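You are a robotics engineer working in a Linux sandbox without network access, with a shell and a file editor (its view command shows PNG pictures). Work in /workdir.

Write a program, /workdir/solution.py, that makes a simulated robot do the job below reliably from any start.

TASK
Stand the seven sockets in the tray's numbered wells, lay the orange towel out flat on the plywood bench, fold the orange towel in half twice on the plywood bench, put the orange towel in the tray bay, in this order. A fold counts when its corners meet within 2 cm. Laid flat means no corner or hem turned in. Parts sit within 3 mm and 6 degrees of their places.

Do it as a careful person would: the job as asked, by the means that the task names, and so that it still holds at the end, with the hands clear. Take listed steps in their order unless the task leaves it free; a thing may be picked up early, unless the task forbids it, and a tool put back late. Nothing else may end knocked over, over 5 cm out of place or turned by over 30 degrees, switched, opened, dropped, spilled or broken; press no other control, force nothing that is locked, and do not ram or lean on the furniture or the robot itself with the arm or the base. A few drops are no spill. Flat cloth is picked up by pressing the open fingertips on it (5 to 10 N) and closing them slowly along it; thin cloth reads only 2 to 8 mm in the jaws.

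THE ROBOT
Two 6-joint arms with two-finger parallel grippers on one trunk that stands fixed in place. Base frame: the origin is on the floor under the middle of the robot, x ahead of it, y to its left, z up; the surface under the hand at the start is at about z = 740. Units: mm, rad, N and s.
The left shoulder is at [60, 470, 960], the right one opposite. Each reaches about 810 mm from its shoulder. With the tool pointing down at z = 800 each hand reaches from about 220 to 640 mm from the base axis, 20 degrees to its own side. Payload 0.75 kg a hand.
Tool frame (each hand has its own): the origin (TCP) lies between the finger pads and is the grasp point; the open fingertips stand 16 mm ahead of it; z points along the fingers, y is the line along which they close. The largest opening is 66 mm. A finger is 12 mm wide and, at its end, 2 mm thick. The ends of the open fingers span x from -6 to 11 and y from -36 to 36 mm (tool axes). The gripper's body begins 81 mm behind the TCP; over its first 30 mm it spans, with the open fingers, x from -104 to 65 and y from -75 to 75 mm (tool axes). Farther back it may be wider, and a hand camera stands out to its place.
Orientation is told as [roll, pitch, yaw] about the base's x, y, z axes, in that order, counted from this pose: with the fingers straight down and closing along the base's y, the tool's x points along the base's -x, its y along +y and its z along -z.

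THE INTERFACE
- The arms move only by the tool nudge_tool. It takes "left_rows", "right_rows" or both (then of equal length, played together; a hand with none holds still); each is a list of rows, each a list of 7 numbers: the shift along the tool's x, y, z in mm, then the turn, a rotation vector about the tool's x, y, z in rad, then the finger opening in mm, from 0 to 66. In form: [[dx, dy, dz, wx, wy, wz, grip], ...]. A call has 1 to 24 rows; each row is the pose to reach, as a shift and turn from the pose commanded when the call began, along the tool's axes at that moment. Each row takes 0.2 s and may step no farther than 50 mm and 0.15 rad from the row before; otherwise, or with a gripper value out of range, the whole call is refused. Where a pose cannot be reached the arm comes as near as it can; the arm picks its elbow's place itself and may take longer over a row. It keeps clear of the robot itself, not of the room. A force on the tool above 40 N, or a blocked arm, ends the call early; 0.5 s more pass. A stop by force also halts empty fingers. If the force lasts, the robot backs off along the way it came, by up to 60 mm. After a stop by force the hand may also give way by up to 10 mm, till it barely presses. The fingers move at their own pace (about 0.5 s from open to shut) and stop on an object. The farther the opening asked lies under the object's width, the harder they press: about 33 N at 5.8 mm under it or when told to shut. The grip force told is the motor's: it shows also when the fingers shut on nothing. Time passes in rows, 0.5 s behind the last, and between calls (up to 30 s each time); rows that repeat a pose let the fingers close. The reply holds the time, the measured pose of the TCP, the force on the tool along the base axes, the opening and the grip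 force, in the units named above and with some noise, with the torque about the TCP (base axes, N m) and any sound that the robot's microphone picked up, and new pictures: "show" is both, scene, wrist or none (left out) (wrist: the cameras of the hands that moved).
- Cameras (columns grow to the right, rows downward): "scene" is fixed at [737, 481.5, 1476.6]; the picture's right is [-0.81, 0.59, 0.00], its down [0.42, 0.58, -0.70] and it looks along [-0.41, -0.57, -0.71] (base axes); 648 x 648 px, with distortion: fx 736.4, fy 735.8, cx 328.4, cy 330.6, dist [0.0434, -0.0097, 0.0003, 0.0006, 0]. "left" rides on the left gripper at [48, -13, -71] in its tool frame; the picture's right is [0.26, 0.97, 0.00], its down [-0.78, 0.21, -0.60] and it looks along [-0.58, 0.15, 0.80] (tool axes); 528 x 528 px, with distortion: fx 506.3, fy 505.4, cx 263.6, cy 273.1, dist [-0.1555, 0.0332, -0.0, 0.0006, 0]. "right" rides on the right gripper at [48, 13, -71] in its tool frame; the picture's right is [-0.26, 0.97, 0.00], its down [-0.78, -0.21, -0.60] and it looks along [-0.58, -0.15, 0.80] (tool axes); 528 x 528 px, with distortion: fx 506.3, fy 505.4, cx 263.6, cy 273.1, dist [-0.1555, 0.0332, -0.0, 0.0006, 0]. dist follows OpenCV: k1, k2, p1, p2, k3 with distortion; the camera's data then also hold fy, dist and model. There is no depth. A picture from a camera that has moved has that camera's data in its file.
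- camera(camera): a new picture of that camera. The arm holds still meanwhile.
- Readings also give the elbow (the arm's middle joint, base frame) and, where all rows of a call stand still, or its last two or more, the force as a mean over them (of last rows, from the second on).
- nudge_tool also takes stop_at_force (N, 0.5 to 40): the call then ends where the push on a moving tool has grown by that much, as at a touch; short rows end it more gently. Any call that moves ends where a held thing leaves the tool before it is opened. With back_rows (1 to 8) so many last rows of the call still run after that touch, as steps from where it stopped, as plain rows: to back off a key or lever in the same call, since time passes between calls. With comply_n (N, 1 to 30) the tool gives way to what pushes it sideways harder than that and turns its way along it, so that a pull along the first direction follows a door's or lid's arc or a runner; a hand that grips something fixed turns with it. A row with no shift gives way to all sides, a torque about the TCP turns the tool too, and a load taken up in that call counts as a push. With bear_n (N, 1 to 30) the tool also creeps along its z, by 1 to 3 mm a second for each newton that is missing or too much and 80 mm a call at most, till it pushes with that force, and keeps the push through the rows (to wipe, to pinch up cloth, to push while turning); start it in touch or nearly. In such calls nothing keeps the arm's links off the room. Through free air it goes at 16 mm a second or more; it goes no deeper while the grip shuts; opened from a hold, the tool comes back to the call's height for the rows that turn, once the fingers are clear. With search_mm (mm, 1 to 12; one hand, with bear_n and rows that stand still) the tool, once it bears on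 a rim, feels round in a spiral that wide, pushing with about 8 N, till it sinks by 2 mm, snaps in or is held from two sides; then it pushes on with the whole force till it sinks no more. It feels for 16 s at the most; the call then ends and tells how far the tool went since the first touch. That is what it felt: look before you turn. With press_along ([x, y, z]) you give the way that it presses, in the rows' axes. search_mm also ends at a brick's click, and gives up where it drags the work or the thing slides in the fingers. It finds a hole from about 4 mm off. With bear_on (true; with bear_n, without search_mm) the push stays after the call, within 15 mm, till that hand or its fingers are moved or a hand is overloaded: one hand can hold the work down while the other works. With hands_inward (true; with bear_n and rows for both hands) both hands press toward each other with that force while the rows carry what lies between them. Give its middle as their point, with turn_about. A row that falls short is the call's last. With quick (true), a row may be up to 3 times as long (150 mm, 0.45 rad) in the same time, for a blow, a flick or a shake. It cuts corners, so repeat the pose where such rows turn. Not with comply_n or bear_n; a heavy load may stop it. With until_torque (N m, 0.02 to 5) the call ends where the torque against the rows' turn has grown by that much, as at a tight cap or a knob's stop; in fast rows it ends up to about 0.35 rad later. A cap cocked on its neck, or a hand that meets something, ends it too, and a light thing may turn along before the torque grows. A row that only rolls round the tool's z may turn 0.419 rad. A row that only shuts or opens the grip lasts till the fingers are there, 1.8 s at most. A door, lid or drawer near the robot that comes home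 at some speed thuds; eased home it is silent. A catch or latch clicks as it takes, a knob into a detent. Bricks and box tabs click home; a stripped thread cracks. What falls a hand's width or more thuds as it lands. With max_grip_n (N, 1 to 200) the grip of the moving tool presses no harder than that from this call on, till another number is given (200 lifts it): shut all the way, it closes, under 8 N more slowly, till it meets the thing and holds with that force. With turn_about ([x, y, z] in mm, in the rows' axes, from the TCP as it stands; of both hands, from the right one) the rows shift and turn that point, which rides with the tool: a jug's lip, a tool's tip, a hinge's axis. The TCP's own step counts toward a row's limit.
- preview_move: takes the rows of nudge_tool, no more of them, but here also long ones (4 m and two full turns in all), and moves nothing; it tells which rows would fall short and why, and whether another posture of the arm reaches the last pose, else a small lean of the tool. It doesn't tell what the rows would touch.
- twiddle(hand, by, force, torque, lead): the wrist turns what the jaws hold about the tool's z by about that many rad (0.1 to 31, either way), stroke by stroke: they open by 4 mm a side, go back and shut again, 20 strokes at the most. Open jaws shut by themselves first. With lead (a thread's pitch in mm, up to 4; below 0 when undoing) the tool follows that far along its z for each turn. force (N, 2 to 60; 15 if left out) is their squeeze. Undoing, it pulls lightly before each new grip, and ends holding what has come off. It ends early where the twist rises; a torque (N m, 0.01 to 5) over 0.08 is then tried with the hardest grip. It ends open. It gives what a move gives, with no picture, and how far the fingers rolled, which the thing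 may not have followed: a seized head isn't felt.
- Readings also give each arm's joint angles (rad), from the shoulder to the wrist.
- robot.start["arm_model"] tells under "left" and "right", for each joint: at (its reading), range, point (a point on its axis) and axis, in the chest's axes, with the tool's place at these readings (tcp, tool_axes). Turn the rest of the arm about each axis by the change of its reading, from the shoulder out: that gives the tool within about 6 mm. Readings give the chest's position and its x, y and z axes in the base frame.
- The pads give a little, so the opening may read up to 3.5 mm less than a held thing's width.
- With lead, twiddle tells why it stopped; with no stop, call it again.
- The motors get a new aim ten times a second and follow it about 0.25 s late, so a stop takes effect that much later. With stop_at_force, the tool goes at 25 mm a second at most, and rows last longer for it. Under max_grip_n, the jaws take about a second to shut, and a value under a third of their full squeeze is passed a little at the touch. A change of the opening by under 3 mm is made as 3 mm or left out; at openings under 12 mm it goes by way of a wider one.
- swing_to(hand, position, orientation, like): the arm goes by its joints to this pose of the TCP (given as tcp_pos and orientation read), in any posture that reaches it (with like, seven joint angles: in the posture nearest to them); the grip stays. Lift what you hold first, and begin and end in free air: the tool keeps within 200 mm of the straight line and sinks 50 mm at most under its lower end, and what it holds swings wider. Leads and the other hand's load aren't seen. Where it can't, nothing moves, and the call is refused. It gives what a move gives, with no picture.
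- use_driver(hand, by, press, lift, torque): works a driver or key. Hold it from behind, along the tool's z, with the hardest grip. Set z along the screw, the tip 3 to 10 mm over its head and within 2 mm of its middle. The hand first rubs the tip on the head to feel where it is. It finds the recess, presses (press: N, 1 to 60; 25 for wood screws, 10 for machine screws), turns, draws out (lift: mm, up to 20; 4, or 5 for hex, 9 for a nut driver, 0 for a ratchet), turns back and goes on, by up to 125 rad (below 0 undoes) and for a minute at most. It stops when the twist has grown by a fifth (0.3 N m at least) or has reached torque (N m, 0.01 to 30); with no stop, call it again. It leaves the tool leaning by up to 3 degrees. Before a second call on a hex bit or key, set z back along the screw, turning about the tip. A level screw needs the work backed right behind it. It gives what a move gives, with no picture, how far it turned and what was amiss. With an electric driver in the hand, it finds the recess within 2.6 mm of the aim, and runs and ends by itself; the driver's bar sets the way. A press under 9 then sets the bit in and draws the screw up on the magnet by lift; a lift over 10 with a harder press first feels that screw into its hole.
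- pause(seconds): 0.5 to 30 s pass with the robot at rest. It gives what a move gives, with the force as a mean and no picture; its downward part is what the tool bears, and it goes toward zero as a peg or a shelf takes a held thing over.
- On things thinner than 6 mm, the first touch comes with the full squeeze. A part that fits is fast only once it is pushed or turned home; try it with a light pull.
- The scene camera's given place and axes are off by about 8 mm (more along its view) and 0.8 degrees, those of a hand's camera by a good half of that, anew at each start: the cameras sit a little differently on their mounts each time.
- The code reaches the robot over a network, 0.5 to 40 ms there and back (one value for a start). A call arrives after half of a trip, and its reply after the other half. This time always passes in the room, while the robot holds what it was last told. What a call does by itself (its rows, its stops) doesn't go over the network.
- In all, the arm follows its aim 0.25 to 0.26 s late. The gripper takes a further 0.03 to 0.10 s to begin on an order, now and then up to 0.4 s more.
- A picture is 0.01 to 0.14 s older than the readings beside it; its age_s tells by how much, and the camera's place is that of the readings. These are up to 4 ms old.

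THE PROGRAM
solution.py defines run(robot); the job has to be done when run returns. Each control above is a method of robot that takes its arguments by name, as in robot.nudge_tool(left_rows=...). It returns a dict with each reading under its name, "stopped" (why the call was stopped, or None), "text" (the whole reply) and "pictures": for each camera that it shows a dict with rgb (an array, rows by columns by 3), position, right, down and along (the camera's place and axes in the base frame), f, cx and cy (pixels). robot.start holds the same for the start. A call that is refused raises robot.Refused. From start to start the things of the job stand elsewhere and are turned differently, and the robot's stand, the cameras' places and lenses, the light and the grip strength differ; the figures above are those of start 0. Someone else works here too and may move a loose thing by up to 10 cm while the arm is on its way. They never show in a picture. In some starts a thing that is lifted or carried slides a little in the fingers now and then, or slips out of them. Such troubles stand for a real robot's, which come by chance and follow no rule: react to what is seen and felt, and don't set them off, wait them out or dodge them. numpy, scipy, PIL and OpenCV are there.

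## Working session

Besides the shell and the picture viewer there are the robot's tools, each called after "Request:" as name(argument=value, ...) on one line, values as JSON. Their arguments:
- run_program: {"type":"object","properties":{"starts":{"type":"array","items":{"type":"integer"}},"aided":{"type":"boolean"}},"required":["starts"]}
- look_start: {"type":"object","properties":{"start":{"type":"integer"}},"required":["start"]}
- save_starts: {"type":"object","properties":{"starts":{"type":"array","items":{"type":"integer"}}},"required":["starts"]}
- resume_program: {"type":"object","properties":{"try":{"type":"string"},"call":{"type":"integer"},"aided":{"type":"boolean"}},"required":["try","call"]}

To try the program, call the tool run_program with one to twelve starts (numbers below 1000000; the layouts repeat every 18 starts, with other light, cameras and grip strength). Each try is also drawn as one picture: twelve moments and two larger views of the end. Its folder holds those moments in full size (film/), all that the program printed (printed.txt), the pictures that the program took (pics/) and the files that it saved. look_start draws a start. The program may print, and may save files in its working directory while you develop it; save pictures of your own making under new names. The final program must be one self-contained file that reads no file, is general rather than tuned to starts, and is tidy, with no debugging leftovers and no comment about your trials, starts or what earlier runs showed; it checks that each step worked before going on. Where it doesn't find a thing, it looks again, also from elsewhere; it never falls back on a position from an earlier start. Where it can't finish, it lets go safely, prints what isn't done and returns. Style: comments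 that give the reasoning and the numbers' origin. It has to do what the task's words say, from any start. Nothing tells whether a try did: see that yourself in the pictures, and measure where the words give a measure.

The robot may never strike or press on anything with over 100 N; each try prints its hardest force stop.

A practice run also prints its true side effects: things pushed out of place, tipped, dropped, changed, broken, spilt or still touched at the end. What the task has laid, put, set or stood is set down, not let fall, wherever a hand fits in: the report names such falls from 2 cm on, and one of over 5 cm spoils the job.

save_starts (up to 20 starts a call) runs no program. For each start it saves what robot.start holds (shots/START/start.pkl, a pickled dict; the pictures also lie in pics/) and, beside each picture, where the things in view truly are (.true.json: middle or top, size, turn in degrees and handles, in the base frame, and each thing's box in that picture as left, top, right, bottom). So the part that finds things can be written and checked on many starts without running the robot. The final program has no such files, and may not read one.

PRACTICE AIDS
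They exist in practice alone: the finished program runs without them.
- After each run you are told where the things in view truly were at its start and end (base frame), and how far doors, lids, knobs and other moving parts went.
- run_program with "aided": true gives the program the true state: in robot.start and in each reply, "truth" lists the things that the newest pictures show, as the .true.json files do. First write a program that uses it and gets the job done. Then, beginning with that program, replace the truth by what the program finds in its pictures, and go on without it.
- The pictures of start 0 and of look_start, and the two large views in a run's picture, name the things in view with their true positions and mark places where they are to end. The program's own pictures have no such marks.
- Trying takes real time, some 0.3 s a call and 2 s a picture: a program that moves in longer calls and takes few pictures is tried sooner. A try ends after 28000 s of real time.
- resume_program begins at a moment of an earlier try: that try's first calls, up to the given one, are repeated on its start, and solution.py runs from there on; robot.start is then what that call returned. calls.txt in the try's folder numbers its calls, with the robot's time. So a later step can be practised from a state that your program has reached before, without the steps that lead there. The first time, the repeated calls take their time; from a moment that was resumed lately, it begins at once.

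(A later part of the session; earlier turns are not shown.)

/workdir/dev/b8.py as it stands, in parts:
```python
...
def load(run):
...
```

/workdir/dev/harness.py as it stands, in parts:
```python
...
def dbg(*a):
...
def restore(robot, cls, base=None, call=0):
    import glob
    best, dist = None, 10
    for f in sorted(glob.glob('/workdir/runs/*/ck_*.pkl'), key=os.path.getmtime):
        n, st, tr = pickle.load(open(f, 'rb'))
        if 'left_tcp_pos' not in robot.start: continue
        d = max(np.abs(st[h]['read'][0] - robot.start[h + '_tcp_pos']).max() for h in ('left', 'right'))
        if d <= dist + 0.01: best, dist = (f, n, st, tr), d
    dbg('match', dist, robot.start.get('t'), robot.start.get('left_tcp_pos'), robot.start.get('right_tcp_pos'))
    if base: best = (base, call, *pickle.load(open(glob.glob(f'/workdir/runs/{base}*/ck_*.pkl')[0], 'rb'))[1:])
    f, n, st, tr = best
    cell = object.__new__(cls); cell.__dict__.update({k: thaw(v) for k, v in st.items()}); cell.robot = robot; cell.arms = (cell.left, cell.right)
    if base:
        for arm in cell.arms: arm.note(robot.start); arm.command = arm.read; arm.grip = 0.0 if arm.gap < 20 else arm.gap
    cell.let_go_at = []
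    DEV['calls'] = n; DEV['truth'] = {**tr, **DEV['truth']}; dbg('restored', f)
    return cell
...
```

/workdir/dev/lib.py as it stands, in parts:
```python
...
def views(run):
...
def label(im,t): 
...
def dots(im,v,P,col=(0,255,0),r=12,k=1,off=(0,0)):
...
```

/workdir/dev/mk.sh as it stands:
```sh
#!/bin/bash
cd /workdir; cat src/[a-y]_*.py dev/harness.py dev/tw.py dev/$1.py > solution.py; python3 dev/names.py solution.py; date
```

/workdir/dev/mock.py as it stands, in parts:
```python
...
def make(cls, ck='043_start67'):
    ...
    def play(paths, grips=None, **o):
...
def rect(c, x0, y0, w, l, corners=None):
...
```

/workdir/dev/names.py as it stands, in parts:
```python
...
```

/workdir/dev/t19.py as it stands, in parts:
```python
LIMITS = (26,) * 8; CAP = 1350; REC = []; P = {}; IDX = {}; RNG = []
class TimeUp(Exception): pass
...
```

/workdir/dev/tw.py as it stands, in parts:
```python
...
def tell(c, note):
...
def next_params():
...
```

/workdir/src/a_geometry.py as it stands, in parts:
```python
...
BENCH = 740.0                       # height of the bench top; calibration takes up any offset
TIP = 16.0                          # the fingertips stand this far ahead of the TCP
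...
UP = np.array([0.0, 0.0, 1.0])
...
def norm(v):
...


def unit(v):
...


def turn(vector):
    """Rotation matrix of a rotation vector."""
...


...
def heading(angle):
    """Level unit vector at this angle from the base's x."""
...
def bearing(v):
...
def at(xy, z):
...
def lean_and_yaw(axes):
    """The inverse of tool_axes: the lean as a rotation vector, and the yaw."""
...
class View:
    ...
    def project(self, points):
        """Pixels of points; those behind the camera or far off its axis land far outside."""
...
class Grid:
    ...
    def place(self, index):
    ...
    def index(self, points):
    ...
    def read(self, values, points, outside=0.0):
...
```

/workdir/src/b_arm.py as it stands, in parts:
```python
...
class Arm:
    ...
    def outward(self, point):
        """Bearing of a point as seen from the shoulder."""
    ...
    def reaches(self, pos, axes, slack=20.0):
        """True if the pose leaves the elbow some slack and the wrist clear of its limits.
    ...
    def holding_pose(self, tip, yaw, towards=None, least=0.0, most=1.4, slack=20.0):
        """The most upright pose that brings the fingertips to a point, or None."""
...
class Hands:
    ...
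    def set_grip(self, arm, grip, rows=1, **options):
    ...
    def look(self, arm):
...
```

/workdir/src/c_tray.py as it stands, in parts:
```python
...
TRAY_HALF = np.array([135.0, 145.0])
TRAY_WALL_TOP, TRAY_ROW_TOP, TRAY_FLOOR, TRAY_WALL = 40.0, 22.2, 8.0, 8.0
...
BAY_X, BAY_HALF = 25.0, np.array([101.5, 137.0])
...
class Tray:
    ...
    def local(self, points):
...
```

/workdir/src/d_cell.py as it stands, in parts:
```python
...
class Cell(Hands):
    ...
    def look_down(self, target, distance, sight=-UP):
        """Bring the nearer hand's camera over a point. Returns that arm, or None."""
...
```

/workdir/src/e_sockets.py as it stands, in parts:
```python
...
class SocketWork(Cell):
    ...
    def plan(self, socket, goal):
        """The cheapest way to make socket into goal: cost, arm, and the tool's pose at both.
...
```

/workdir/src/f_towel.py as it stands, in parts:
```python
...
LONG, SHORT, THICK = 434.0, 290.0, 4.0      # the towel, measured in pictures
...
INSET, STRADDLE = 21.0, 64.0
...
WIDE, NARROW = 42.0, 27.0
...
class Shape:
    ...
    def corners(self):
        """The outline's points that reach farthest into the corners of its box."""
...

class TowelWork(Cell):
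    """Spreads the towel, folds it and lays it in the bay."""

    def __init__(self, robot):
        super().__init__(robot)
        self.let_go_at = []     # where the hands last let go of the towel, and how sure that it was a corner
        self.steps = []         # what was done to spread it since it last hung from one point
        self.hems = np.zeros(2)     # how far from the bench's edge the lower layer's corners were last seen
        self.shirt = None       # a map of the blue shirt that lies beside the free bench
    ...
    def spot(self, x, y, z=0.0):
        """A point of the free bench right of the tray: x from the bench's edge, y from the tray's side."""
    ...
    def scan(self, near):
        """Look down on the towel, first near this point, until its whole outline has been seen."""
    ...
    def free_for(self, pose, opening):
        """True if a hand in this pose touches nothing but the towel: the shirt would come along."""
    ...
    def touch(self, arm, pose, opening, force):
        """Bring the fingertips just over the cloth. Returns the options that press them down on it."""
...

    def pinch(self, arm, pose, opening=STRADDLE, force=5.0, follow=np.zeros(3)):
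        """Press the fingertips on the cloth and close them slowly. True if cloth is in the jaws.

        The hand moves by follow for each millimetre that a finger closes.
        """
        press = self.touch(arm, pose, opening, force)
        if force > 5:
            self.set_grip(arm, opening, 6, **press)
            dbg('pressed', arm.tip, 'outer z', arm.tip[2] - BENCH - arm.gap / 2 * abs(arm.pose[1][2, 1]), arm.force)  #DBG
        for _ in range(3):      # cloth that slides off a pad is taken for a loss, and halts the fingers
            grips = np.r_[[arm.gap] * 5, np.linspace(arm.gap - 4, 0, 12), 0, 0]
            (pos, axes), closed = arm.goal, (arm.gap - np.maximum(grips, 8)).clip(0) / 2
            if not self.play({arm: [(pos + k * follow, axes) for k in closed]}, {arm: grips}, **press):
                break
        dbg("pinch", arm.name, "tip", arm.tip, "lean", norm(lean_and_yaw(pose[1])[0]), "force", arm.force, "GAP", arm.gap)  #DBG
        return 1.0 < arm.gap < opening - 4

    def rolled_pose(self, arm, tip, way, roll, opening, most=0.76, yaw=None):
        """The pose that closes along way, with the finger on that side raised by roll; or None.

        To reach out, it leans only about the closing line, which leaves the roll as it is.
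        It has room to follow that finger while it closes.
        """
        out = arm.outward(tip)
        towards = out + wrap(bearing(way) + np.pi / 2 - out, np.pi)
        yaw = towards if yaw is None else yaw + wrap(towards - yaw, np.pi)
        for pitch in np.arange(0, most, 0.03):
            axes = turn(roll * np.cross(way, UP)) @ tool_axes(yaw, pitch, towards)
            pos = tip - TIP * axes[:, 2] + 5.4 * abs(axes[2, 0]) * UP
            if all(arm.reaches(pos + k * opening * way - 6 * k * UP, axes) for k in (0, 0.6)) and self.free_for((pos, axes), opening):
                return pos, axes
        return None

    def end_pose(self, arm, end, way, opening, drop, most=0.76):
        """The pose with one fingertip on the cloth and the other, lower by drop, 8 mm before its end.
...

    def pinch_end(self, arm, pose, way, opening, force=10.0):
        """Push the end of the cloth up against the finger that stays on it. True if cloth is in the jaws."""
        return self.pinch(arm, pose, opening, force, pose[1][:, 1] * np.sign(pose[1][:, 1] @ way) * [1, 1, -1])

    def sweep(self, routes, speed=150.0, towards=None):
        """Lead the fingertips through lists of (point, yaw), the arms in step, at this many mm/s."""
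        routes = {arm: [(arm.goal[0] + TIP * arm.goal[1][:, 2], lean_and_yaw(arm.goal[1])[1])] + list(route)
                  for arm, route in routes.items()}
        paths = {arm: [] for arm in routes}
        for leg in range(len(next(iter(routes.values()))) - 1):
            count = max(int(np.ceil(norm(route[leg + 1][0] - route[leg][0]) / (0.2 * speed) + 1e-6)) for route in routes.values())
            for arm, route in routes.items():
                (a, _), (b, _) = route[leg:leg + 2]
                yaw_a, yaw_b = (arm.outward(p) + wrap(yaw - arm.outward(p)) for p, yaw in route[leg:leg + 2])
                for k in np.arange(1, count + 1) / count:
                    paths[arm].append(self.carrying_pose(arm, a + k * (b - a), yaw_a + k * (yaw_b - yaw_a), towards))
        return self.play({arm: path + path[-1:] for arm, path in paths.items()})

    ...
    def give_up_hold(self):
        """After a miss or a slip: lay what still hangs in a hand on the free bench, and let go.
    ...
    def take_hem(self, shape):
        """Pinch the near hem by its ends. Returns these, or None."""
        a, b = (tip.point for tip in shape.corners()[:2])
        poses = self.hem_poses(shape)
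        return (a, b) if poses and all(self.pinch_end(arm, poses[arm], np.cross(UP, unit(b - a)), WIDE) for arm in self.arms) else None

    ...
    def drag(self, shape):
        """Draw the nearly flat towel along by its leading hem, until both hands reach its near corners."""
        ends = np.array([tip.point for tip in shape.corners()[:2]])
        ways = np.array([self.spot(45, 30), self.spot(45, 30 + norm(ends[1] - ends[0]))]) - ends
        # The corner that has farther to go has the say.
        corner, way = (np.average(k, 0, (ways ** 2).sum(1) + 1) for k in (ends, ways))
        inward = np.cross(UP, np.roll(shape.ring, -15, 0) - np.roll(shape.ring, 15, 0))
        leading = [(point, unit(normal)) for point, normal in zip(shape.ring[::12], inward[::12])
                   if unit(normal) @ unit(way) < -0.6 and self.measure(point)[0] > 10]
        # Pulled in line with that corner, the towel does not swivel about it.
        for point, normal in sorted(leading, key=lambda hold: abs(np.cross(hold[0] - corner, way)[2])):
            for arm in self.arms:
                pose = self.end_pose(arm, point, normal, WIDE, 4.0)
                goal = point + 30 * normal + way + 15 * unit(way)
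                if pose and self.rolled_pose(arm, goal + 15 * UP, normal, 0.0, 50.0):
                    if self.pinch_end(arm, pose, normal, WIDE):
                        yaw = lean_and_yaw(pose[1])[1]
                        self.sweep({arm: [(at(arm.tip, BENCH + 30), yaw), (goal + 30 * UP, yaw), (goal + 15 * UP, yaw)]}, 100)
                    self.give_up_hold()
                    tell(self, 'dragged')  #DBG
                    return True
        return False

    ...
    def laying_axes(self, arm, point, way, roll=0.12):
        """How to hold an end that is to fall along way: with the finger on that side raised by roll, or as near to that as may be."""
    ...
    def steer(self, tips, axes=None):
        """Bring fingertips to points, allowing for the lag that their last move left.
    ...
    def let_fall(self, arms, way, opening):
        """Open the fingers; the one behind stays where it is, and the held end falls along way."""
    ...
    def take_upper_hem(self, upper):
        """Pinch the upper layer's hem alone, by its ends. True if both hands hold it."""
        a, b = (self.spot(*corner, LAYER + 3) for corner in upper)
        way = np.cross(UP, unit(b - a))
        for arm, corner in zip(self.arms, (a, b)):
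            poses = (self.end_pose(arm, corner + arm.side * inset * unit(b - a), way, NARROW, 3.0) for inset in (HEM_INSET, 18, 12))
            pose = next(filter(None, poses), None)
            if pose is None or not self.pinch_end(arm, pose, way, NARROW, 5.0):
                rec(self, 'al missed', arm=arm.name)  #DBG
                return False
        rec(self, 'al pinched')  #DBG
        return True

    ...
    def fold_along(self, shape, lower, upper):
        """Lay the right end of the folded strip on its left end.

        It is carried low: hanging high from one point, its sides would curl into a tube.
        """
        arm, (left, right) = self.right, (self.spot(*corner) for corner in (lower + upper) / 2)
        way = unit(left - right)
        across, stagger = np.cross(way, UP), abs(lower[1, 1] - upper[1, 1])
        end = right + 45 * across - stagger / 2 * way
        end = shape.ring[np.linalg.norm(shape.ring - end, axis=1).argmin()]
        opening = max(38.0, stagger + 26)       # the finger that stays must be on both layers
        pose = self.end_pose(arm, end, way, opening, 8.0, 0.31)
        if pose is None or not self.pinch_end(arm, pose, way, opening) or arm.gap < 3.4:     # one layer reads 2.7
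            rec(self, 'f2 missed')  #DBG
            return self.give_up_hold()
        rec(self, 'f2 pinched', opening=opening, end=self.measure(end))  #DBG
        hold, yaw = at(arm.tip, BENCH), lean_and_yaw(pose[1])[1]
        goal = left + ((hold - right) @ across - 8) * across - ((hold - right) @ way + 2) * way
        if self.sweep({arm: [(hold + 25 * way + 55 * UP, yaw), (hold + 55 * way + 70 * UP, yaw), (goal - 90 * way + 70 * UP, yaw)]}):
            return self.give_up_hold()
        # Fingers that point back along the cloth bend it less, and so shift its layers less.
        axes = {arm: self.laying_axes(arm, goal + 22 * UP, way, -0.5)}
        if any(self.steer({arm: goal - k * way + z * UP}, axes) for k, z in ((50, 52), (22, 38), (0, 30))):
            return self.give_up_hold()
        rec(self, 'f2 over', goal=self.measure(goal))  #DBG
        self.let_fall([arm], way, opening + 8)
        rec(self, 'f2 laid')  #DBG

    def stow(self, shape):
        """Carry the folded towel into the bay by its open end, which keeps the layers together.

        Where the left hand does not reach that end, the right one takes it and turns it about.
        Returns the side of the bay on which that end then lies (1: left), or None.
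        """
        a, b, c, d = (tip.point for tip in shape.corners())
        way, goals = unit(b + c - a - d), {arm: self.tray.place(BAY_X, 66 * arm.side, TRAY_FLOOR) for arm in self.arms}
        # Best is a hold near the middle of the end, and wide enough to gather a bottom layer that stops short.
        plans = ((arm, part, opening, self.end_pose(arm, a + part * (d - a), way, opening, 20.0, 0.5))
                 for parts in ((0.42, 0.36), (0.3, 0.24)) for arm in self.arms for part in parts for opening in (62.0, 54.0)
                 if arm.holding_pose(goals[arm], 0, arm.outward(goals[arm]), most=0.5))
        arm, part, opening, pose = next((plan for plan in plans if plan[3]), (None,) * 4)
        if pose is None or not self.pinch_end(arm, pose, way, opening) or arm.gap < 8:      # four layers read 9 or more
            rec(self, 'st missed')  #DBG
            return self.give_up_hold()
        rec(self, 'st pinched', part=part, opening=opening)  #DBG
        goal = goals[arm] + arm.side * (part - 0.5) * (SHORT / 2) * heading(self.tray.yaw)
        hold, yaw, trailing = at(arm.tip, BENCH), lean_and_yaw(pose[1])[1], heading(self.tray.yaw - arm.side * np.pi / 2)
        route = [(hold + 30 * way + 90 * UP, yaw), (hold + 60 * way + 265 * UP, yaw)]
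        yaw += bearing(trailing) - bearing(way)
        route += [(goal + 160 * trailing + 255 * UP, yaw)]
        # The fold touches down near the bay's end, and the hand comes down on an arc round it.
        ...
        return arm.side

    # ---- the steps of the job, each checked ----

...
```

```bash
cd /workdir; python3 - <<'EOF'
s=open('src/f_towel.py').read()
old=s[s.index("    def pinch(self, arm, pose"):s.index("    def rolled_pose(")]
new='''    def pinch(self, arm, pose, opening=STRADDLE, force=5.0, way=None, roll=0.0):
        """Press the fingertips on the cloth and close them slowly. True if cloth is in the jaws.

        Given the way into the cloth, they close on its end, as closing_pose tells.
        """
        press = self.touch(arm, pose, opening, force)
        if force > 5:
            self.set_grip(arm, opening, 6, **press)
            dbg('pressed', arm.tip, 'outer z', arm.tip[2] - BENCH - arm.gap / 2 * abs(arm.pose[1][2, 1]), arm.force)  #DBG
        for _ in range(3):      # cloth that slides off a pad is taken for a loss, and halts the fingers
            grips = np.r_[[arm.gap] * 5, np.linspace(arm.gap - 4, 0, 12), 0, 0]
            path = [arm.goal if way is None else closing_pose(arm.goal, way, arm.gap, min(max(grip, 8), arm.gap), roll) for grip in grips]
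            if not self.play({arm: path}, {arm: grips}, **press):
                break
        dbg("pinch", arm.name, "tip", arm.tip, "lean", norm(lean_and_yaw(pose[1])[0]), "force", arm.force, "GAP", arm.gap)  #DBG
        return 1.0 < arm.gap < opening - 4

'''
s=s.replace(old,new)
old=s[s.index("    def pinch_end("):s.index("    def sweep(")]
s=s.replace(old,'')
s=s.replace("self.pinch_end(arm, poses[arm], np.cross(UP, unit(b - a)), WIDE)","self.pinch(arm, poses[arm], WIDE, 10.0, np.cross(UP, unit(b - a)))")
s=s.replace("self.pinch_end(arm, pose, normal, WIDE)","self.pinch(arm, pose, WIDE, 10.0, normal)")
s=s.replace("self.pinch_end(arm, pose, way, NARROW, 5.0)","self.pinch(arm, pose, NARROW, 5.0, way)")
s=s.replace("self.pinch_end(arm, pose, way, opening)","self.pinch(arm, pose, opening, 10.0, way)")
s=s.replace('''class TowelWork(Cell):''','''def closing_pose(pose, way, gap, narrower, roll):
    """Where a hand goes as it closes on the cloth's end, from gap to narrower.

    One finger stays on the cloth, and the other pushes the end up against it along the bench. On a
    stack of layers that finger would be lifted off the bench; so the hand rolls over, as far as roll.
    """
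    pos, axes = pose
    line = axes[:, 1] * np.sign(axes[:, 1] @ way)
    over = turn(max(min(np.arcsin(min(P['stack'] / narrower, 1)), roll) - np.arcsin(line[2]), 0) * np.cross(way, UP))
    tip = pos + TIP * axes[:, 2] + (gap * line - narrower * over @ line) / 2 * [1, 1, -1]
    return tip - TIP * over @ axes[:, 2], over @ axes


class TowelWork(Cell):''')
old=s[s.index("    def stow("):s.index("    # ---- the steps of the job")]
new='''    def packet_hold(self, arm, end, way):
        """How a hand takes the packet's open end: its first pose and how far it can roll over. None if out of reach."""
        pose = self.end_pose(arm, end, way, P['open'], P['drop'], 0.5)
        for roll in np.arange(P['roll'], 0.2, -0.05) if pose else ():
            rolled = closing_pose(pose, way, P['open'], 10.0, roll)
            if arm.reaches(*rolled) and self.free_for(rolled, 10.0):
                return pose, roll
        return None

    def stow(self, shape):
        """Carry the folded towel into the bay by its open end, which keeps the layers together.

        Where the left hand does not reach that end, the right one takes it and turns it about.
        Returns the side of the bay on which that end then lies (1: left), or None.
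        """
        a, b, c, d = (tip.point for tip in shape.corners())
        way, goals = unit(b + c - a - d), {arm: self.tray.place(BAY_X, P['goal'] * arm.side, TRAY_FLOOR) for arm in self.arms}
        plans = ((arm, part, self.packet_hold(arm, a + part * (d - a), way)) for arm in self.arms for part in P['parts']
                 if arm.holding_pose(goals[arm], 0, arm.outward(goals[arm]), most=0.5))
        arm, part, hold = next((plan for plan in plans if plan[2]), (None,) * 3)
        if hold is None or not self.pinch(arm, hold[0], P['open'], P['force'], way, hold[1]) or arm.gap < 8:      # four layers read 9 or more
            rec(self, 'st missed')  #DBG
            return self.give_up_hold()
        rec(self, 'st pinched', part=part, roll=hold[1])  #DBG
        goal = goals[arm] + arm.side * (part - 0.5) * (SHORT / 2) * heading(self.tray.yaw)
        start, yaw, trailing = at(arm.tip, BENCH), lean_and_yaw(hold[0][1])[1], heading(self.tray.yaw - arm.side * np.pi / 2)
        route = [(start + 30 * way + 90 * UP, yaw), (start + 60 * way + 265 * UP, yaw)]
        yaw += bearing(trailing) - bearing(way)
        back = trailing + arm.side * P['skew'] * heading(self.tray.yaw)
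        route += [(goal + 160 * back + 255 * UP, yaw)]
        # The fold touches down near the bay's end, and the hand comes down on an arc round it.
        # It leans along the bay, since a lean across it would turn the packet askew.
        arc = [(goal + k * back + z * UP, yaw) for k, z in P['arc']]
        if self.sweep({arm: route}):
            return self.give_up_hold()
        rec(self, 'st hung')  #DBG
        if self.sweep({arm: arc}, 100, bearing(trailing) if P['along'] else None):
            return self.give_up_hold()
        # Drawn along for a little, held as low as they were picked up, the layers all come taut and lie as they did.
        axes = {arm: self.laying_axes(arm, goal + 22 * UP, -trailing, P['sroll'])}
        if any(self.steer({arm: goal + k * back + z * UP}, axes) for k, z in ((22, 28), (0, 17))):
            return self.give_up_hold()
        rec(self, 'st over')  #DBG
        self.let_fall([arm], -trailing, 50.0)
        rec(self, 'st laid')  #DBG
        return arm.side

'''
s=s.replace(old,new)
open('src/f_towel.py','w').write(s)
EOF
grep -n "pinch_end" src/*.py
cat > dev/t20.py <<'EOF'
REC = []; IDX = {}
P = dict(path=((55, 66), (32, 46), (13, 29), (0, 20)), stack=13.0, open=54.0, drop=16.0, roll=0.6, goal=66, parts=(0.24, 0.3, 0.36, 0.42), force=10.0, skew=0.25,
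         arc=((160, 230), (160, 182), (143, 157), (104, 130), (67, 88), (40, 50)), along=True, sroll=-0.4)
def fspots(c, Q): q = c.tray.local(np.array(Q)); return np.c_[q[:, 0] + 250, -TRAY_HALF[1] - q[:, 1], q[:, 2]]
I = lambda a: str(np.round(np.array(a, float)).astype(int).tolist()).replace(' ', '')
def rec(c, note, **kw):
    T = fspots(c, tell(c, note)); arm = min(c.arms, key=lambda a: a.grip)
    if not IDX: IDX['o'] = np.argsort(T[:, 2])
    if note in ('st pinched', 'st hung', 'st over'): c.look(arm)
    print(note, I(T[IDX['o']]), 'tip', I(fspots(c, [arm.tip])[0]), 'g', arm.gap, f'S={np.linalg.norm(T[:, None, :2] - T[:, :2], axis=2).max():.0f}', {k: round(float(v), 2) for k, v in kw.items() if np.ndim(v) == 0} or '')
def experiment(robot):
    Q = next_params(); P.update(Q)
    c = restore(robot, Job, base=Q['base'], call=Q['call']); c.loose = []; c.mirages = []; c.steps = []; c.shirt = None; c.random = np.random.default_rng(0); c.hems = np.zeros(2)
    print(Q)
    cache = f"/workdir/dev/shape_{Q['base']}_{Q['call']}.pkl"
    if os.path.exists(cache):
        d, low, shp, blue = pickle.load(open(cache, 'rb')); shape = object.__new__(Shape); shape.__dict__.update(d); g = object.__new__(Grid); g.__dict__.update(low); c.shirt = g, blue
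    else:
        shape = c.scan(c.spot(120, 240)); shape.views = ()
        pickle.dump((shape.__dict__, c.shirt[0].__dict__, 0, c.shirt[1]), open(cache, 'wb'))
    rec(c, 'start')
    side = c.stow(shape)
    if side:
        c.look_down(c.tray.place(BAY_X, 30 * side, 20), 330); c.look(min(c.arms, key=lambda a: norm(a.tip - c.tray.pos)))
EOF
cat > dev/m7.py <<'EOF'
from mock import *
P.update(stack=13.0, open=54.0, drop=16.0, roll=0.7)
for ck in ('047_start115','048_start121','047_start105','047_start101','047_start91','048_start125','048_start113','049_start146','049_start141'):
  c=make(X,ck); print(ck,c.tray.pos)
  for x,y in ((30,20),(45,15),(45,28),(60,20),(75,30)):
    sh=rect(c,x,y,148,217); a,b,cc,d=(t.point for t in sh.corners()); way=unit(b+cc-a-d); row=[]
    for arm in c.arms:
        row.append(arm.name[0])
        for p in (0.18,0.24,0.3,0.36,0.42):
            h=c.packet_hold(arm,a+p*(d-a),way); row.append('--- ' if h is None else f'{h[1]:.2f}')
    print('  ',x,y,*row)
EOF
sed -i 's/P = {}; IDX/P = dict(stack=13.0, open=54.0, drop=16.0, roll=0.6, goal=66, parts=(0.24, 0.3, 0.36, 0.42), force=10.0, skew=0.25, arc=((160, 230), (160, 182), (143, 157), (104, 130), (67, 88), (40, 50)), along=True, sroll=-0.4); IDX/' dev/t19.py
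dev/mk.sh t19 && python3 -c "import solution"; cat dev/mock.py | head -50; cd dev; python3 m7.py
```

```text
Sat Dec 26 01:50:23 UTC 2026
# dry run of solution.py with a perfect robot and synthetic towel outlines
import sys, os, pickle, numpy as np
os.makedirs('/tmp/mock', exist_ok=True); os.chdir('/tmp/mock'); sys.path.insert(0, '/workdir')
import solution as S
from solution import *
def make(cls, ck='043_start67'):
    n, st, tr = pickle.load(open(f'/workdir/runs/{ck}/ck_sockets.pkl', 'rb'))
    c = object.__new__(cls); c.__dict__.update({k: thaw(v) for k, v in st.items()}); c.arms = (c.left, c.right); DEV['truth'] = tr
    c.steps = []; c.let_go_at = []; c.random = np.random.default_rng(0); c.loose = []; c.mirages = []
    g = Grid(c.spot(-90, 700), c.spot(560, -330), 1.0); c.shirt = (g, np.zeros(g.shape, bool)); c.g = g
    d = pickle.load(open(f'/workdir/runs/{ck}/views.pkl', 'rb'))[-3]
    v = object.__new__(View); v.__dict__.update(d); v.rgb = cv2.imdecode(d['png'], 1); n = v.rgb.shape[0]; v.edge_maps = {}; v.free = np.ones((n, n), bool)
    def play(paths, grips=None, **o):
        for arm, path in paths.items():
            for p in path:
                if not arm.reaches(*p, slack=0): print('   unreachable', arm.name, c.measure(p[0]).round(), sys._getframe(1).f_code.co_name); break
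            g = np.broadcast_to((grips or {}).get(arm, arm.grip), len(path))[-1]
            arm.command = arm.read = arm.read_pose(*path[-1]); arm.grip = float(g); arm.gap = max(float(g), 9.0)
        DEV['t'] += 0.2 * max(len(p) for p in paths.values()) + 0.5; DEV['calls'] += 1
    c.play = play; c.look = lambda arm: v; c.look_scene = lambda: v; c.wait = lambda s: None; c.v = v
    return c
def rect(c, x0, y0, w, l, corners=None):
    q = c.tray.local(c.g.points(BENCH)); x, y = q[..., 0] + 250, -TRAY_HALF[1] - q[..., 1]
    T = DEV['truth']['call-out tray']['centre']
    DEV['truth']['orange towel']['own_corners'] = [[T[0] - 250 + a, T[1] - 145 - b, 745] for a, b in corners or ((x0, y0), (x0, y0 + l), (x0 + w, y0 + l), (x0 + w, y0))]
    return Shape(c.g, (x > x0) & (x < x0 + w) & (y > y0) & (y < y0 + l), [c.v])
047_start115 [503.2  21.6 740. ]
   30 20 l ---  ---  ---  ---  ---  r 0.45 0.45 0.45 0.45 0.45
   45 15 l ---  ---  ---  ---  ---  r 0.50 0.50 0.50 0.50 0.55
   45 28 l ---  ---  ---  ---  ---  r 0.45 0.45 0.45 0.45 0.45
   60 20 l ---  ---  ---  ---  ---  r 0.45 0.45 0.55 ---  --- 
   75 30 l ---  ---  ---  ---  ---  r 0.45 0.45 0.45 0.50 0.50
048_start121 [502.6  82.4 740. ]
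   30 20 l 0.60 0.60 0.60 0.60 0.60 r 0.45 0.45 0.45 0.45 0.45
   45 15 l 0.55 0.55 0.55 0.60 0.60 r 0.50 0.50 0.50 0.50 0.60
   45 28 l 0.60 0.60 0.60 0.60 ---  r 0.45 0.45 0.45 0.45 0.45
   60 20 l 0.60 0.60 0.60 ---  ---  r 0.45 0.45 0.55 ---  --- 
   75 30 l ---  ---  ---  ---  ---  r 0.45 0.45 0.45 0.50 0.50
047_start105 [503.2  66.3 740. ]
   30 20 l 0.60 0.60 0.65 ---  ---  r 0.45 0.45 0.45 0.45 0.45
   45 15 l 0.60 0.60 0.65 ---  ---  r 0.50 0.50 0.50 0.50 0.60
   45 28 l ---  ---  ---  ---  ---  r 0.45 0.45 0.45 0.45 0.45
   60 20 l ---  ---  ---  ---  ---  r 0.45 0.45 0.55 ---  --- 
   75 30 l ---  ---  ---  ---  ---  r 0.45 0.45 0.45 0.50 0.55
047_start101 [552.2 125.3 740. ]
   30 20 l 0.45 0.50 0.55 0.60 0.60 r 0.45 0.45 0.45 0.45 0.40
   45 15 l 0.55 0.55 0.55 0.55 0.60 r 0.45 0.40 0.40 0.40 0.50
   45 28 l 0.55 0.55 0.60 0.65 0.60 r 0.45 0.45 0.45 0.40 0.40
   60 20 l 0.60 0.60 0.60 ---  ---  r 0.40 0.40 0.45 ---  --- 
   75 30 l 0.65 0.60 0.60 0.60 ---  r 0.40 0.40 0.40 0.50 0.55
047_start91 [507.1 220.9 740. ]
   30 20 l 0.45 0.45 0.45 0.45 0.45 r 0.35 0.35 0.30 0.30 --- 
   45 15 l 0.50 0.50 0.50 0.50 0.45 r 0.30 ---  ---  ---  --- 
   45 28 l 0.45 0.45 0.45 0.45 0.45 r 0.35 0.35 0.35 0.30 0.30
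   60 20 l 0.45 0.45 0.55 ---  ---  r 0.30 ---  ---  ---  --- 
   75 30 l 0.45 0.45 0.45 0.50 0.40 r 0.30 0.30 0.30 ---  --- 
048_start125 [560.6 171.3 740. ]
   30 20 l 0.45 0.45 0.45 0.45 0.45 r 0.40 0.40 0.40 0.40 0.40
   45 15 l 0.50 0.50 0.50 0.50 0.60 r 0.40 0.40 0.40 0.40 0.40
   45 28 l 0.45 0.45 0.45 0.45 0.45 r 0.40 0.40 0.40 0.40 0.40
   60 20 l 0.45 0.45 0.55 ---  ---  r 0.40 0.40 0.40 ---  --- 
   75 30 l 0.45 0.45 0.45 0.50 0.55 r 0.40 0.40 0.40 0.40 0.40
048_start113 [504.3 166.5 740. ]
   30 20 l 0.45 0.45 0.45 0.45 0.45 r 0.40 0.40 0.40 0.40 0.40
   45 15 l 0.50 0.50 0.50 0.50 0.45 r 0.40 0.40 0.40 0.40 0.40
   45 28 l 0.45 0.45 0.45 0.45 0.45 r 0.40 0.40 0.40 0.40 0.40
   60 20 l 0.45 0.45 0.55 ---  ---  r 0.40 0.40 0.40 ---  --- 
   75 30 l 0.45 0.45 0.45 0.50 0.50 r 0.40 0.40 0.40 0.40 0.50
049_start146 [549.7 174.1 740. ]
   30 20 l 0.45 0.45 0.45 0.45 0.45 r 0.40 0.40 0.40 0.40 0.40
   45 15 l 0.50 0.50 0.50 0.50 0.55 r 0.40 0.40 0.40 0.40 0.40
   45 28 l 0.45 0.45 0.45 0.45 0.45 r 0.40 0.40 0.40 0.40 0.40
   60 20 l 0.45 0.45 0.55 ---  ---  r 0.40 0.40 0.40 ---  --- 
   75 30 l 0.45 0.45 0.45 0.50 0.50 r 0.40 0.40 0.40 0.40 0.40
049_start141 [504.3  68.5 740. ]
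   30 20 l 0.60 0.60 0.65 0.70 ---  r 0.45 0.45 0.45 0.45 0.45
   45 15 l 0.60 0.60 0.60 ---  ---  r 0.50 0.50 0.50 0.50 0.55
   45 28 l ---  ---  ---  ---  ---  r 0.45 0.45 0.45 0.45 0.45
   60 20 l ---  ---  ---  ---  ---  r 0.45 0.45 0.55 ---  --- 
   75 30 l ---  ---  ---  ---  ---  r 0.45 0.45 0.45 0.50 0.50
```

```bash
cd /workdir/dev; cat > gb.py <<'EOF'
from lib import *
ims=[]
for r,k,name in (('049_start146',404,'left'),('049_start146',389,'right'),('048_start112',442,'left'),('048_start112',450,'left'),('049_start141',419,'right'),('048_start112',447,'left')):
    v={v.call:v for v in views(r)}[k]; pos,axes,gap=v.poses[name]
    m=pos+axes@[-10,0,-70]; c=v.project(m); px=int(300*v.focal[0]/norm(m-v.pos)); w=528
    im=cv2.resize(cv2.getRectSubPix((255*(v.rgb/255.)**.6).astype(np.uint8),(px,px),tuple(map(float,c))),(w,w),interpolation=cv2.INTER_CUBIC); o=c-(px-1)/2
    for z,col in ((-81,(0,255,0)),(-111,(0,255,255))):
        B=np.array([(x,y,z) for x in np.arange(-104,66,13) for y in (-75,75)]+[(x,y,z) for x in (-104,65) for y in np.arange(-75,76,15)])
        dots(im,v,pos+B@axes.T,col,24,w/px,o)
        dots(im,v,pos+np.array([(0,-75,z),(0,75,z)])@axes.T,(255,0,0),50,w/px,o)
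    dots(im,v,(pos+axes@[0,0,16])[None],(255,0,255),50,w/px,o)
    ims.append(label(im,f'{r} {k} g{gap:.0f}'))
cv2.imwrite('/tmp/o.png',np.vstack([np.hstack(ims[:3]),np.hstack(ims[3:])])[...,::-1])
EOF
python3 gb.py; grep -n "^HEIGHT\|^WELL\|^SIZES\|^RADI\|^DIAM" ../src/*.py
```

```text
../src/c_tray.py:7:SIZES = (11, 13, 15, 17, 19, 22, 24)
../src/c_tray.py:12:WELL_Y = dict(zip(SIZES, (120.7, 89.55, 55.5, 18.5, -21.5, -64.65, -111.25)))
../src/c_tray.py:13:WELL_RADIUS = dict(zip(SIZES, (8.8, 10.1, 11.6, 13.1, 14.6, 16.3, 18.0)))
../src/e_sockets.py:6:DIAMETER = dict(zip(SIZES, (16.2, 18.8, 21.7, 24.7, 27.5, 31.1, 34.5)))
../src/e_sockets.py:7:HEIGHT = dict(zip(SIZES, (37.0, 38.0, 39.0, 40.0, 42.0, 43.0, 45.0)))
```

View /tmp/o.png

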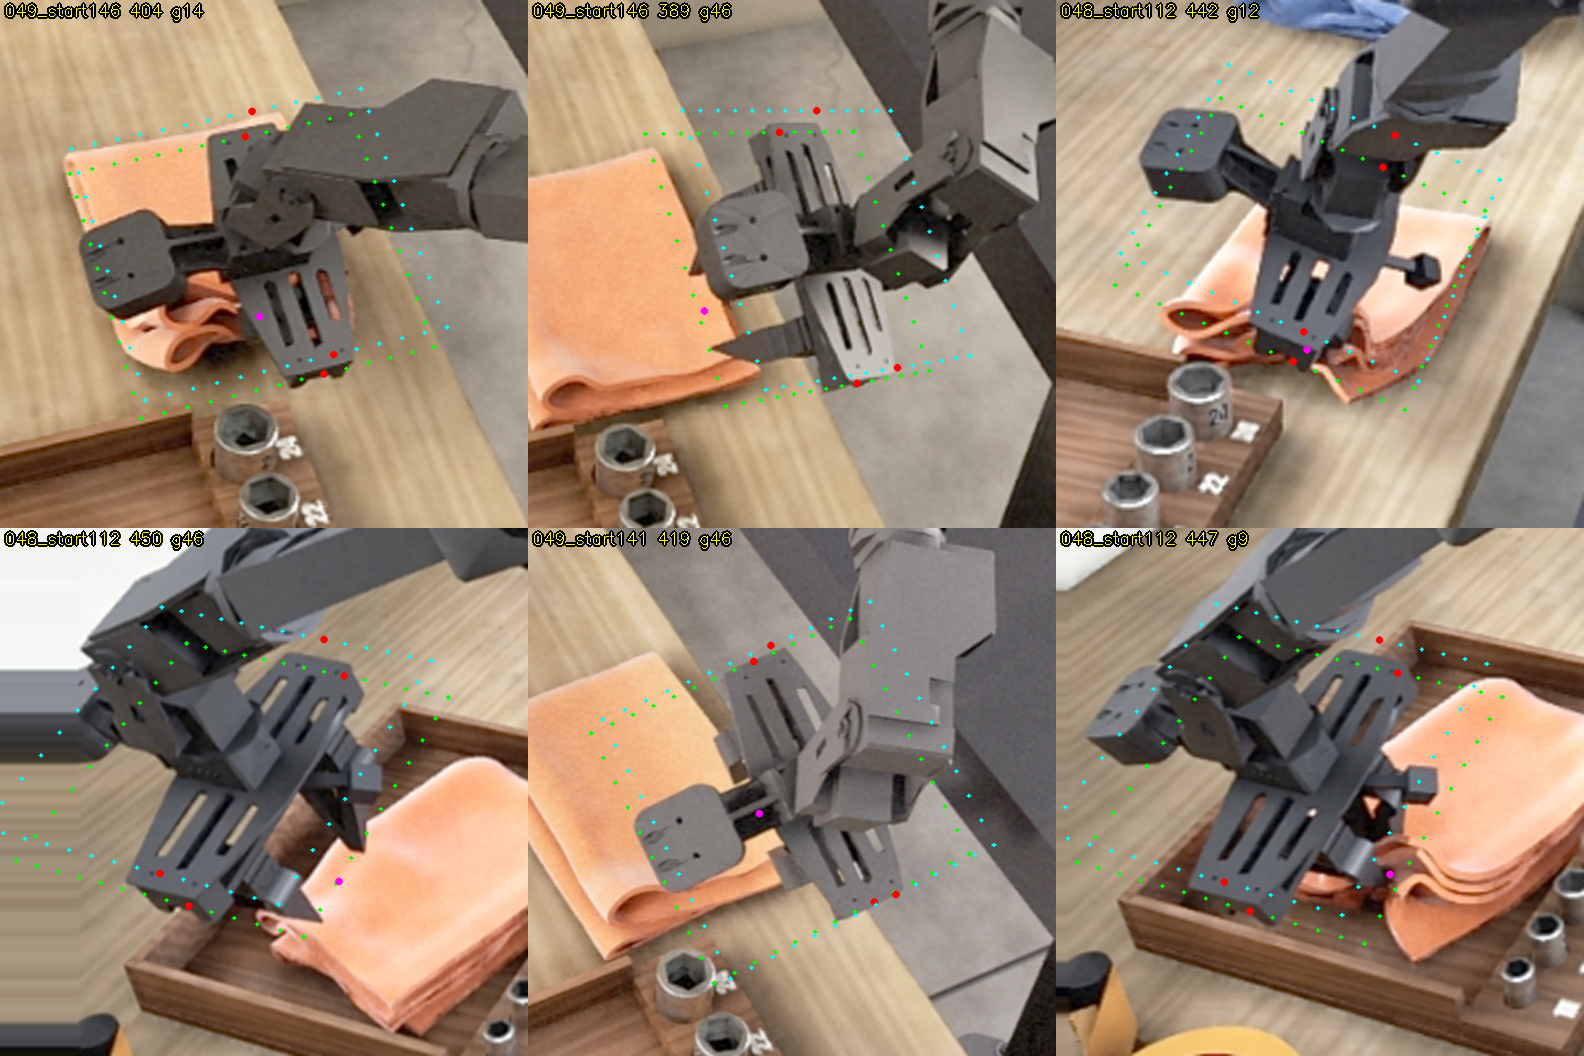

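```bash
cd /workdir; python3 - <<'EOF'
import json
B=dict(base='049_start146',call=396)
json.dump([B],open('dev/queue.json','w'))
EOF
sed -i 's/if arm.reaches(\*rolled) and self.free_for(rolled, 10.0):/if arm.reaches(*rolled) and (P.get("any") or self.free_for(rolled, 10.0)):/' src/f_towel.py; dev/mk.sh t20 && python3 -c "import solution"; ls runs | tail -3
```

```text
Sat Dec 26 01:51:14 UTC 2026
049_start148
049_start151
049_start169
```

Request:
resume_program(try="049_start146", call=396, aided=true)

```text
start 146: the program ran to its end; ended at 699 s after 0 calls; force stops 0; side effects: none; picture: runs/050_start146/film.png
truly, at the start (base frame, mm): eleven millimetre socket middle [325.0, -57.0, 758.0], turned 30.0 degrees; thirteen millimetre socket middle [354.0, 191.0, 759.0], turned 61.0 degrees; fifteen millimetre socket middle [308.0, 195.0, 760.0], turned 0.0 degrees; seventeen millimetre socket middle [377.0, 263.0, 760.0], turned -69.0 degrees; nineteen millimetre socket middle [338.0, 6.0, 761.0], turned 1.0 degrees; twenty-two millimetre socket middle [383.0, 71.0, 762.0], turned 100.0 degrees; twenty-four millimetre socket middle [395.0, -58.0, 762.0], turned -160.0 degrees; orange towel middle [556.0, -116.0, 761.0], its own corners [[589.0, -135.0, 743.0], [633.0, -26.0, 743.0], [396.0, -118.0, 745.0], [583.0, -251.0, 743.0]], 27% lying open; plywood bench top [650.0, 10.0, 740.0], turned 90.0 degrees; tray bay top [577.0, 173.0, 748.0], turned -90.0 degrees; call-out tray middle [552.0, 173.0, 760.0], turned -90.0 degrees; red tape gun middle [508.0, 419.0, 769.0], turned 2.0 degrees
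truly, at the end (base frame, mm): eleven millimetre socket middle [452.0, 294.0, 766.0], turned 70.0 degrees; thirteen millimetre socket middle [452.0, 264.0, 767.0], turned 43.0 degrees; fifteen millimetre socket middle [452.0, 229.0, 768.0], turned 8.0 degrees; seventeen millimetre socket middle [452.0, 192.0, 768.0], turned -72.0 degrees; nineteen millimetre socket middle [452.0, 153.0, 769.0], turned 19.0 degrees; twenty-two millimetre socket middle [453.0, 108.0, 770.0], turned 97.0 degrees; twenty-four millimetre socket middle [452.0, 63.0, 770.0], turned -146.0 degrees; orange towel middle [418.0, -101.0, 752.0], its own corners [[347.0, -7.0, 760.0], [344.0, 5.0, 757.0], [349.0, 5.0, 749.0], [345.0, -3.0, 743.0]], 26% lying open; plywood bench top [650.0, 10.0, 740.0], turned 90.0 degrees; tray bay top [578.0, 173.0, 748.0], turned -90.0 degrees; call-out tray middle [552.0, 173.0, 760.0], turned -90.0 degrees; red tape gun middle [508.0, 419.0, 769.0], turned 2.0 degrees
Traceback (most recent call last):
  File "solution.py", line 2460, in run
    try: experiment(Spy(robot))
         ~~~~~~~~~~^^^^^^^^^^^^
  File "solution.py", line 2532, in experiment
    c = restore(robot, Job, base=Q['base'], call=Q['call']); c.loose = []; c.mirages = []; c.steps = []; c.shirt = None; c.random = np.random.default_rng(0); c.hems = np.zeros(2)
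  File "solution.py", line 2441, in restore
    n, st, tr = pickle.load(open(f, 'rb'))
                ~~~~~~~~~~~^^^^^^^^^^^^^^^
EOFError: Ran out of input
```

```bash
cd /workdir; find runs -name 'ck_*.pkl' -size 0 | head; find runs -name 'ck_*.pkl' -size 0 -delete; sed -i "s|for f in sorted(glob.glob('/workdir/runs/\*/ck_\*.pkl'), key=os.path.getmtime):|for f in [] if base else sorted(glob.glob('/workdir/runs/*/ck_*.pkl'), key=os.path.getmtime):|" dev/harness.py; ls -la runs/049_start146/ck*; dev/mk.sh t20 && python3 -c "import solution"
```

```text
runs/043_start67/ck_s3_374.pkl
runs/043_start67/ck_s2_349.pkl
runs/043_start65/ck_s2_389.pkl
runs/043_start65/ck_s3_413.pkl
-rw-r--r-- 1 agent agent 45440 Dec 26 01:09 runs/049_start146/ck_sockets.pkl
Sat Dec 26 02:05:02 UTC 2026
```

Request:
resume_program(try="049_start146", call=396, aided=true)

```text
start 146: the program ran to its end; ended at 740 s after 27 calls; force stops 0; side effects: none; picture: runs/051_start146/film.png
truly, at the start (base frame, mm): eleven millimetre socket middle [325.0, -57.0, 758.0], turned 30.0 degrees; thirteen millimetre socket middle [354.0, 191.0, 759.0], turned 61.0 degrees; fifteen millimetre socket middle [308.0, 195.0, 760.0], turned 0.0 degrees; seventeen millimetre socket middle [377.0, 263.0, 760.0], turned -69.0 degrees; nineteen millimetre socket middle [338.0, 6.0, 761.0], turned 1.0 degrees; twenty-two millimetre socket middle [383.0, 71.0, 762.0], turned 100.0 degrees; twenty-four millimetre socket middle [395.0, -58.0, 762.0], turned -160.0 degrees; orange towel middle [556.0, -116.0, 761.0], its own corners [[589.0, -135.0, 743.0], [633.0, -26.0, 743.0], [396.0, -118.0, 745.0], [583.0, -251.0, 743.0]], 27% lying open; plywood bench top [650.0, 10.0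, 740.0], turned 90.0 degrees; tray bay top [577.0, 173.0, 748.0], turned -90.0 degrees; call-out tray middle [552.0, 173.0, 760.0], turned -90.0 degrees; red tape gun middle [508.0, 419.0, 769.0], turned 2.0 degrees
truly, at the end (base frame, mm): eleven millimetre socket middle [452.0, 294.0, 766.0], turned 70.0 degrees; thirteen millimetre socket middle [452.0, 264.0, 767.0], turned 43.0 degrees; fifteen millimetre socket middle [452.0, 229.0, 768.0], turned 8.0 degrees; seventeen millimetre socket middle [452.0, 192.0, 768.0], turned -72.0 degrees; nineteen millimetre socket middle [452.0, 153.0, 769.0], turned 19.0 degrees; twenty-two millimetre socket middle [453.0, 108.0, 770.0], turned 97.0 degrees; twenty-four millimetre socket middle [452.0, 63.0, 770.0], turned -146.0 degrees; orange towel middle [571.0, 164.0, 762.0], its own corners [[511.0, 265.0, 771.0], [512.0, 279.0, 761.0], [520.0, 276.0, 753.0], [514.0, 268.0, 751.0]], 25% lying open; tray bay top [577.0, 173.0, 748.0], turned -90.0 degrees; call-out tray middle [552.0, 173.0, 760.0], turned -90.0 degrees; red tape gun middle [508.0, 419.0, 769.0], turned 2.0 degrees; blue t-shirt middle [527.0, -592.0, 768.0], its own corners (two of the hem, then the upper outer ends) [[441.0, -593.0, 741.0], [552.0, -556.0, 741.0], [426.0, -733.0, 748.0], [479.0, -472.0, 741.0]], the middle of its top edge [669.0, -656.0, 742.0], 21% lying open
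truly, parts that move: brown carton right bottom flap turns from 90 (shut) to 0 (open) degrees: -0 at the start, -0 to -0 on the way, -0 at the end; brown carton back bottom flap turns from 90 (shut) to 0 (open) degrees: 0 at the start, 0 to 0 on the way, 0 at the end; brown carton right wall turns from 90 (shut) to 0 (open) degrees: 2 at the start, 2 to 2 on the way, 2 at the end; brown carton back wall turns from 90 (shut) to 0 (open) degrees: 178 at the start, 178 to 178 on the way, 178 at the end
{'base': '049_start146', 'call': 396}
start [[43,31,3],[47,23,9],[42,23,17],[45,35,20]] tip [34,-368,268] g 65.9 S=12 
st pinched [[61,51,8],[63,63,11],[58,53,32],[59,66,39]] tip [85,72,9] g 11.1 S=15 {'part': 0.24, 'roll': 0.45}
st hung [[251,-65,239],[252,-54,243],[240,-61,257],[241,-48,267]] tip [276,-49,246] g 9.7 S=20 
st over [[213,-226,25],[214,-218,34],[209,-227,50],[213,-215,62]] tip [236,-209,29] g 9.2 S=13 
st laid [[212,-240,11],[218,-248,13],[210,-251,21],[209,-237,31]] tip [237,-229,94] g 50.4 S=14
```

```bash
cd /workdir/dev; cat > st.py <<'EOF'
from lib import *
# st.py RUN... : last pictures of a stow experiment
rows=[]
for r in sys.argv[1:]:
    V=views(r); V=[v for v in V if v.cam!='scene'][-4:]+[v for v in V if v.cam=='scene'][-3:-2]
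    rows.append(np.hstack([label(cv2.resize((255*(v.rgb/255.)**.8).astype(np.uint8),(316,316),interpolation=cv2.INTER_AREA),f'{r} {v.call} {v.cam}') for v in V]))
cv2.imwrite('/tmp/o.png',np.vstack(rows)[...,::-1])
EOF
python3 st.py 051
```

```text
(no output)
```

View /tmp/o.png

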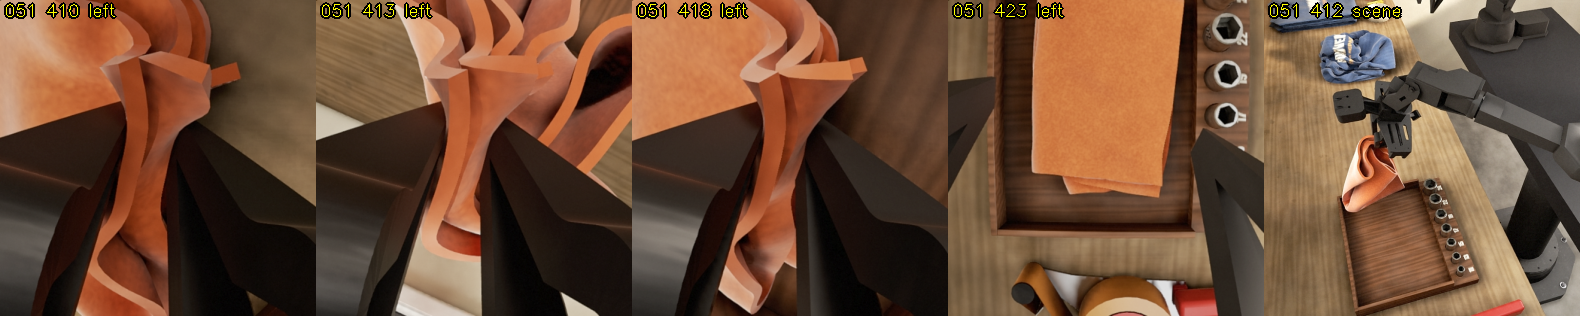

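```bash
cd /workdir; python3 - <<'EOF'
import json
B=dict(base='049_start146',call=396)
json.dump([dict(B,out=10),dict(B,out=10,roll=0.62,any=1,open=62,drop=18),dict(B,parts=[0.18],roll=0.6,any=1,skew=0.3),dict(B,parts=[0.3],skew=0.1,out=-5)],open('dev/queue.json','w'))
EOF
sed -i "s/pose = self.end_pose(arm, end, way, P\['open'\]/pose = self.end_pose(arm, end - P.get('out', 0) * way, way, P['open']/" src/f_towel.py; dev/mk.sh t20 && python3 -c "import solution"
```

```text
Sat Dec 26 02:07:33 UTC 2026
```

Request:
resume_program(try="049_start146", call=396, aided=true)

```text
start 146: the program ran to its end; ended at 735 s after 23 calls; force stops 0; side effects: none; picture: runs/052_start146/film.png
truly, at the start (base frame, mm): eleven millimetre socket middle [325.0, -57.0, 758.0], turned 30.0 degrees; thirteen millimetre socket middle [354.0, 191.0, 759.0], turned 61.0 degrees; fifteen millimetre socket middle [308.0, 195.0, 760.0], turned 0.0 degrees; seventeen millimetre socket middle [377.0, 263.0, 760.0], turned -69.0 degrees; nineteen millimetre socket middle [338.0, 6.0, 761.0], turned 1.0 degrees; twenty-two millimetre socket middle [383.0, 71.0, 762.0], turned 100.0 degrees; twenty-four millimetre socket middle [395.0, -58.0, 762.0], turned -160.0 degrees; orange towel middle [556.0, -116.0, 761.0], its own corners [[589.0, -135.0, 743.0], [633.0, -26.0, 743.0], [396.0, -118.0, 745.0], [583.0, -251.0, 743.0]], 27% lying open; plywood bench top [650.0, 10.0, 740.0], turned 90.0 degrees; tray bay top [577.0, 173.0, 748.0], turned -90.0 degrees; call-out tray middle [552.0, 173.0, 760.0], turned -90.0 degrees; red tape gun middle [508.0, 419.0, 769.0], turned 2.0 degrees
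truly, at the end (base frame, mm): eleven millimetre socket middle [452.0, 294.0, 766.0], turned 70.0 degrees; thirteen millimetre socket middle [452.0, 264.0, 767.0], turned 43.0 degrees; fifteen millimetre socket middle [452.0, 229.0, 768.0], turned 8.0 degrees; seventeen millimetre socket middle [452.0, 192.0, 768.0], turned -72.0 degrees; nineteen millimetre socket middle [452.0, 153.0, 769.0], turned 19.0 degrees; twenty-two millimetre socket middle [453.0, 108.0, 770.0], turned 97.0 degrees; twenty-four millimetre socket middle [452.0, 63.0, 770.0], turned -146.0 degrees; orange towel middle [575.0, 137.0, 764.0], its own corners [[510.0, 257.0, 762.0], [509.0, 262.0, 756.0], [514.0, 246.0, 751.0], [476.0, 82.0, 804.0]], 31% lying open; tray bay top [577.0, 173.0, 748.0], turned -90.0 degrees; call-out tray middle [552.0, 173.0, 760.0], turned -90.0 degrees; red tape gun middle [508.0, 419.0, 769.0], turned 2.0 degrees; blue t-shirt middle [527.0, -592.0, 768.0], its own corners (two of the hem, then the upper outer ends) [[441.0, -593.0, 741.0], [552.0, -556.0, 741.0], [426.0, -733.0, 748.0], [479.0, -472.0, 741.0]], the middle of its top edge [669.0, -656.0, 742.0], 21% lying open
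truly, parts that move: brown carton right bottom flap turns from 90 (shut) to 0 (open) degrees: -0 at the start, -0 to -0 on the way, -0 at the end; brown carton back bottom flap turns from 90 (shut) to 0 (open) degrees: 0 at the start, 0 to 0 on the way, 0 at the end; brown carton right wall turns from 90 (shut) to 0 (open) degrees: 2 at the start, 2 to 2 on the way, 2 at the end; brown carton back wall turns from 90 (shut) to 0 (open) degrees: 178 at the start, 178 to 178 on the way, 178 at the end
{'base': '049_start146', 'call': 396, 'out': 10}
start [[43,31,3],[47,23,9],[42,23,17],[45,35,20]] tip [68,58,163] g 65.5 S=12 
st pinched [[61,36,4],[61,41,22],[57,42,31],[60,49,28]] tip [82,56,10] g 10.3 S=13 {'part': 0.24, 'roll': 0.5}
st hung [[137,-21,60],[244,-52,251],[240,-47,263],[244,-40,260]] tip [271,-46,248] g 7.3 S=111 
st over [[174,-54,65],[213,-218,28],[214,-216,52],[216,-206,47]] tip [236,-209,27] g 7.3 S=169 
st laid [[174,-54,64],[212,-218,11],[207,-234,16],[208,-229,22]] tip [237,-232,93] g 50.4 S=183
```

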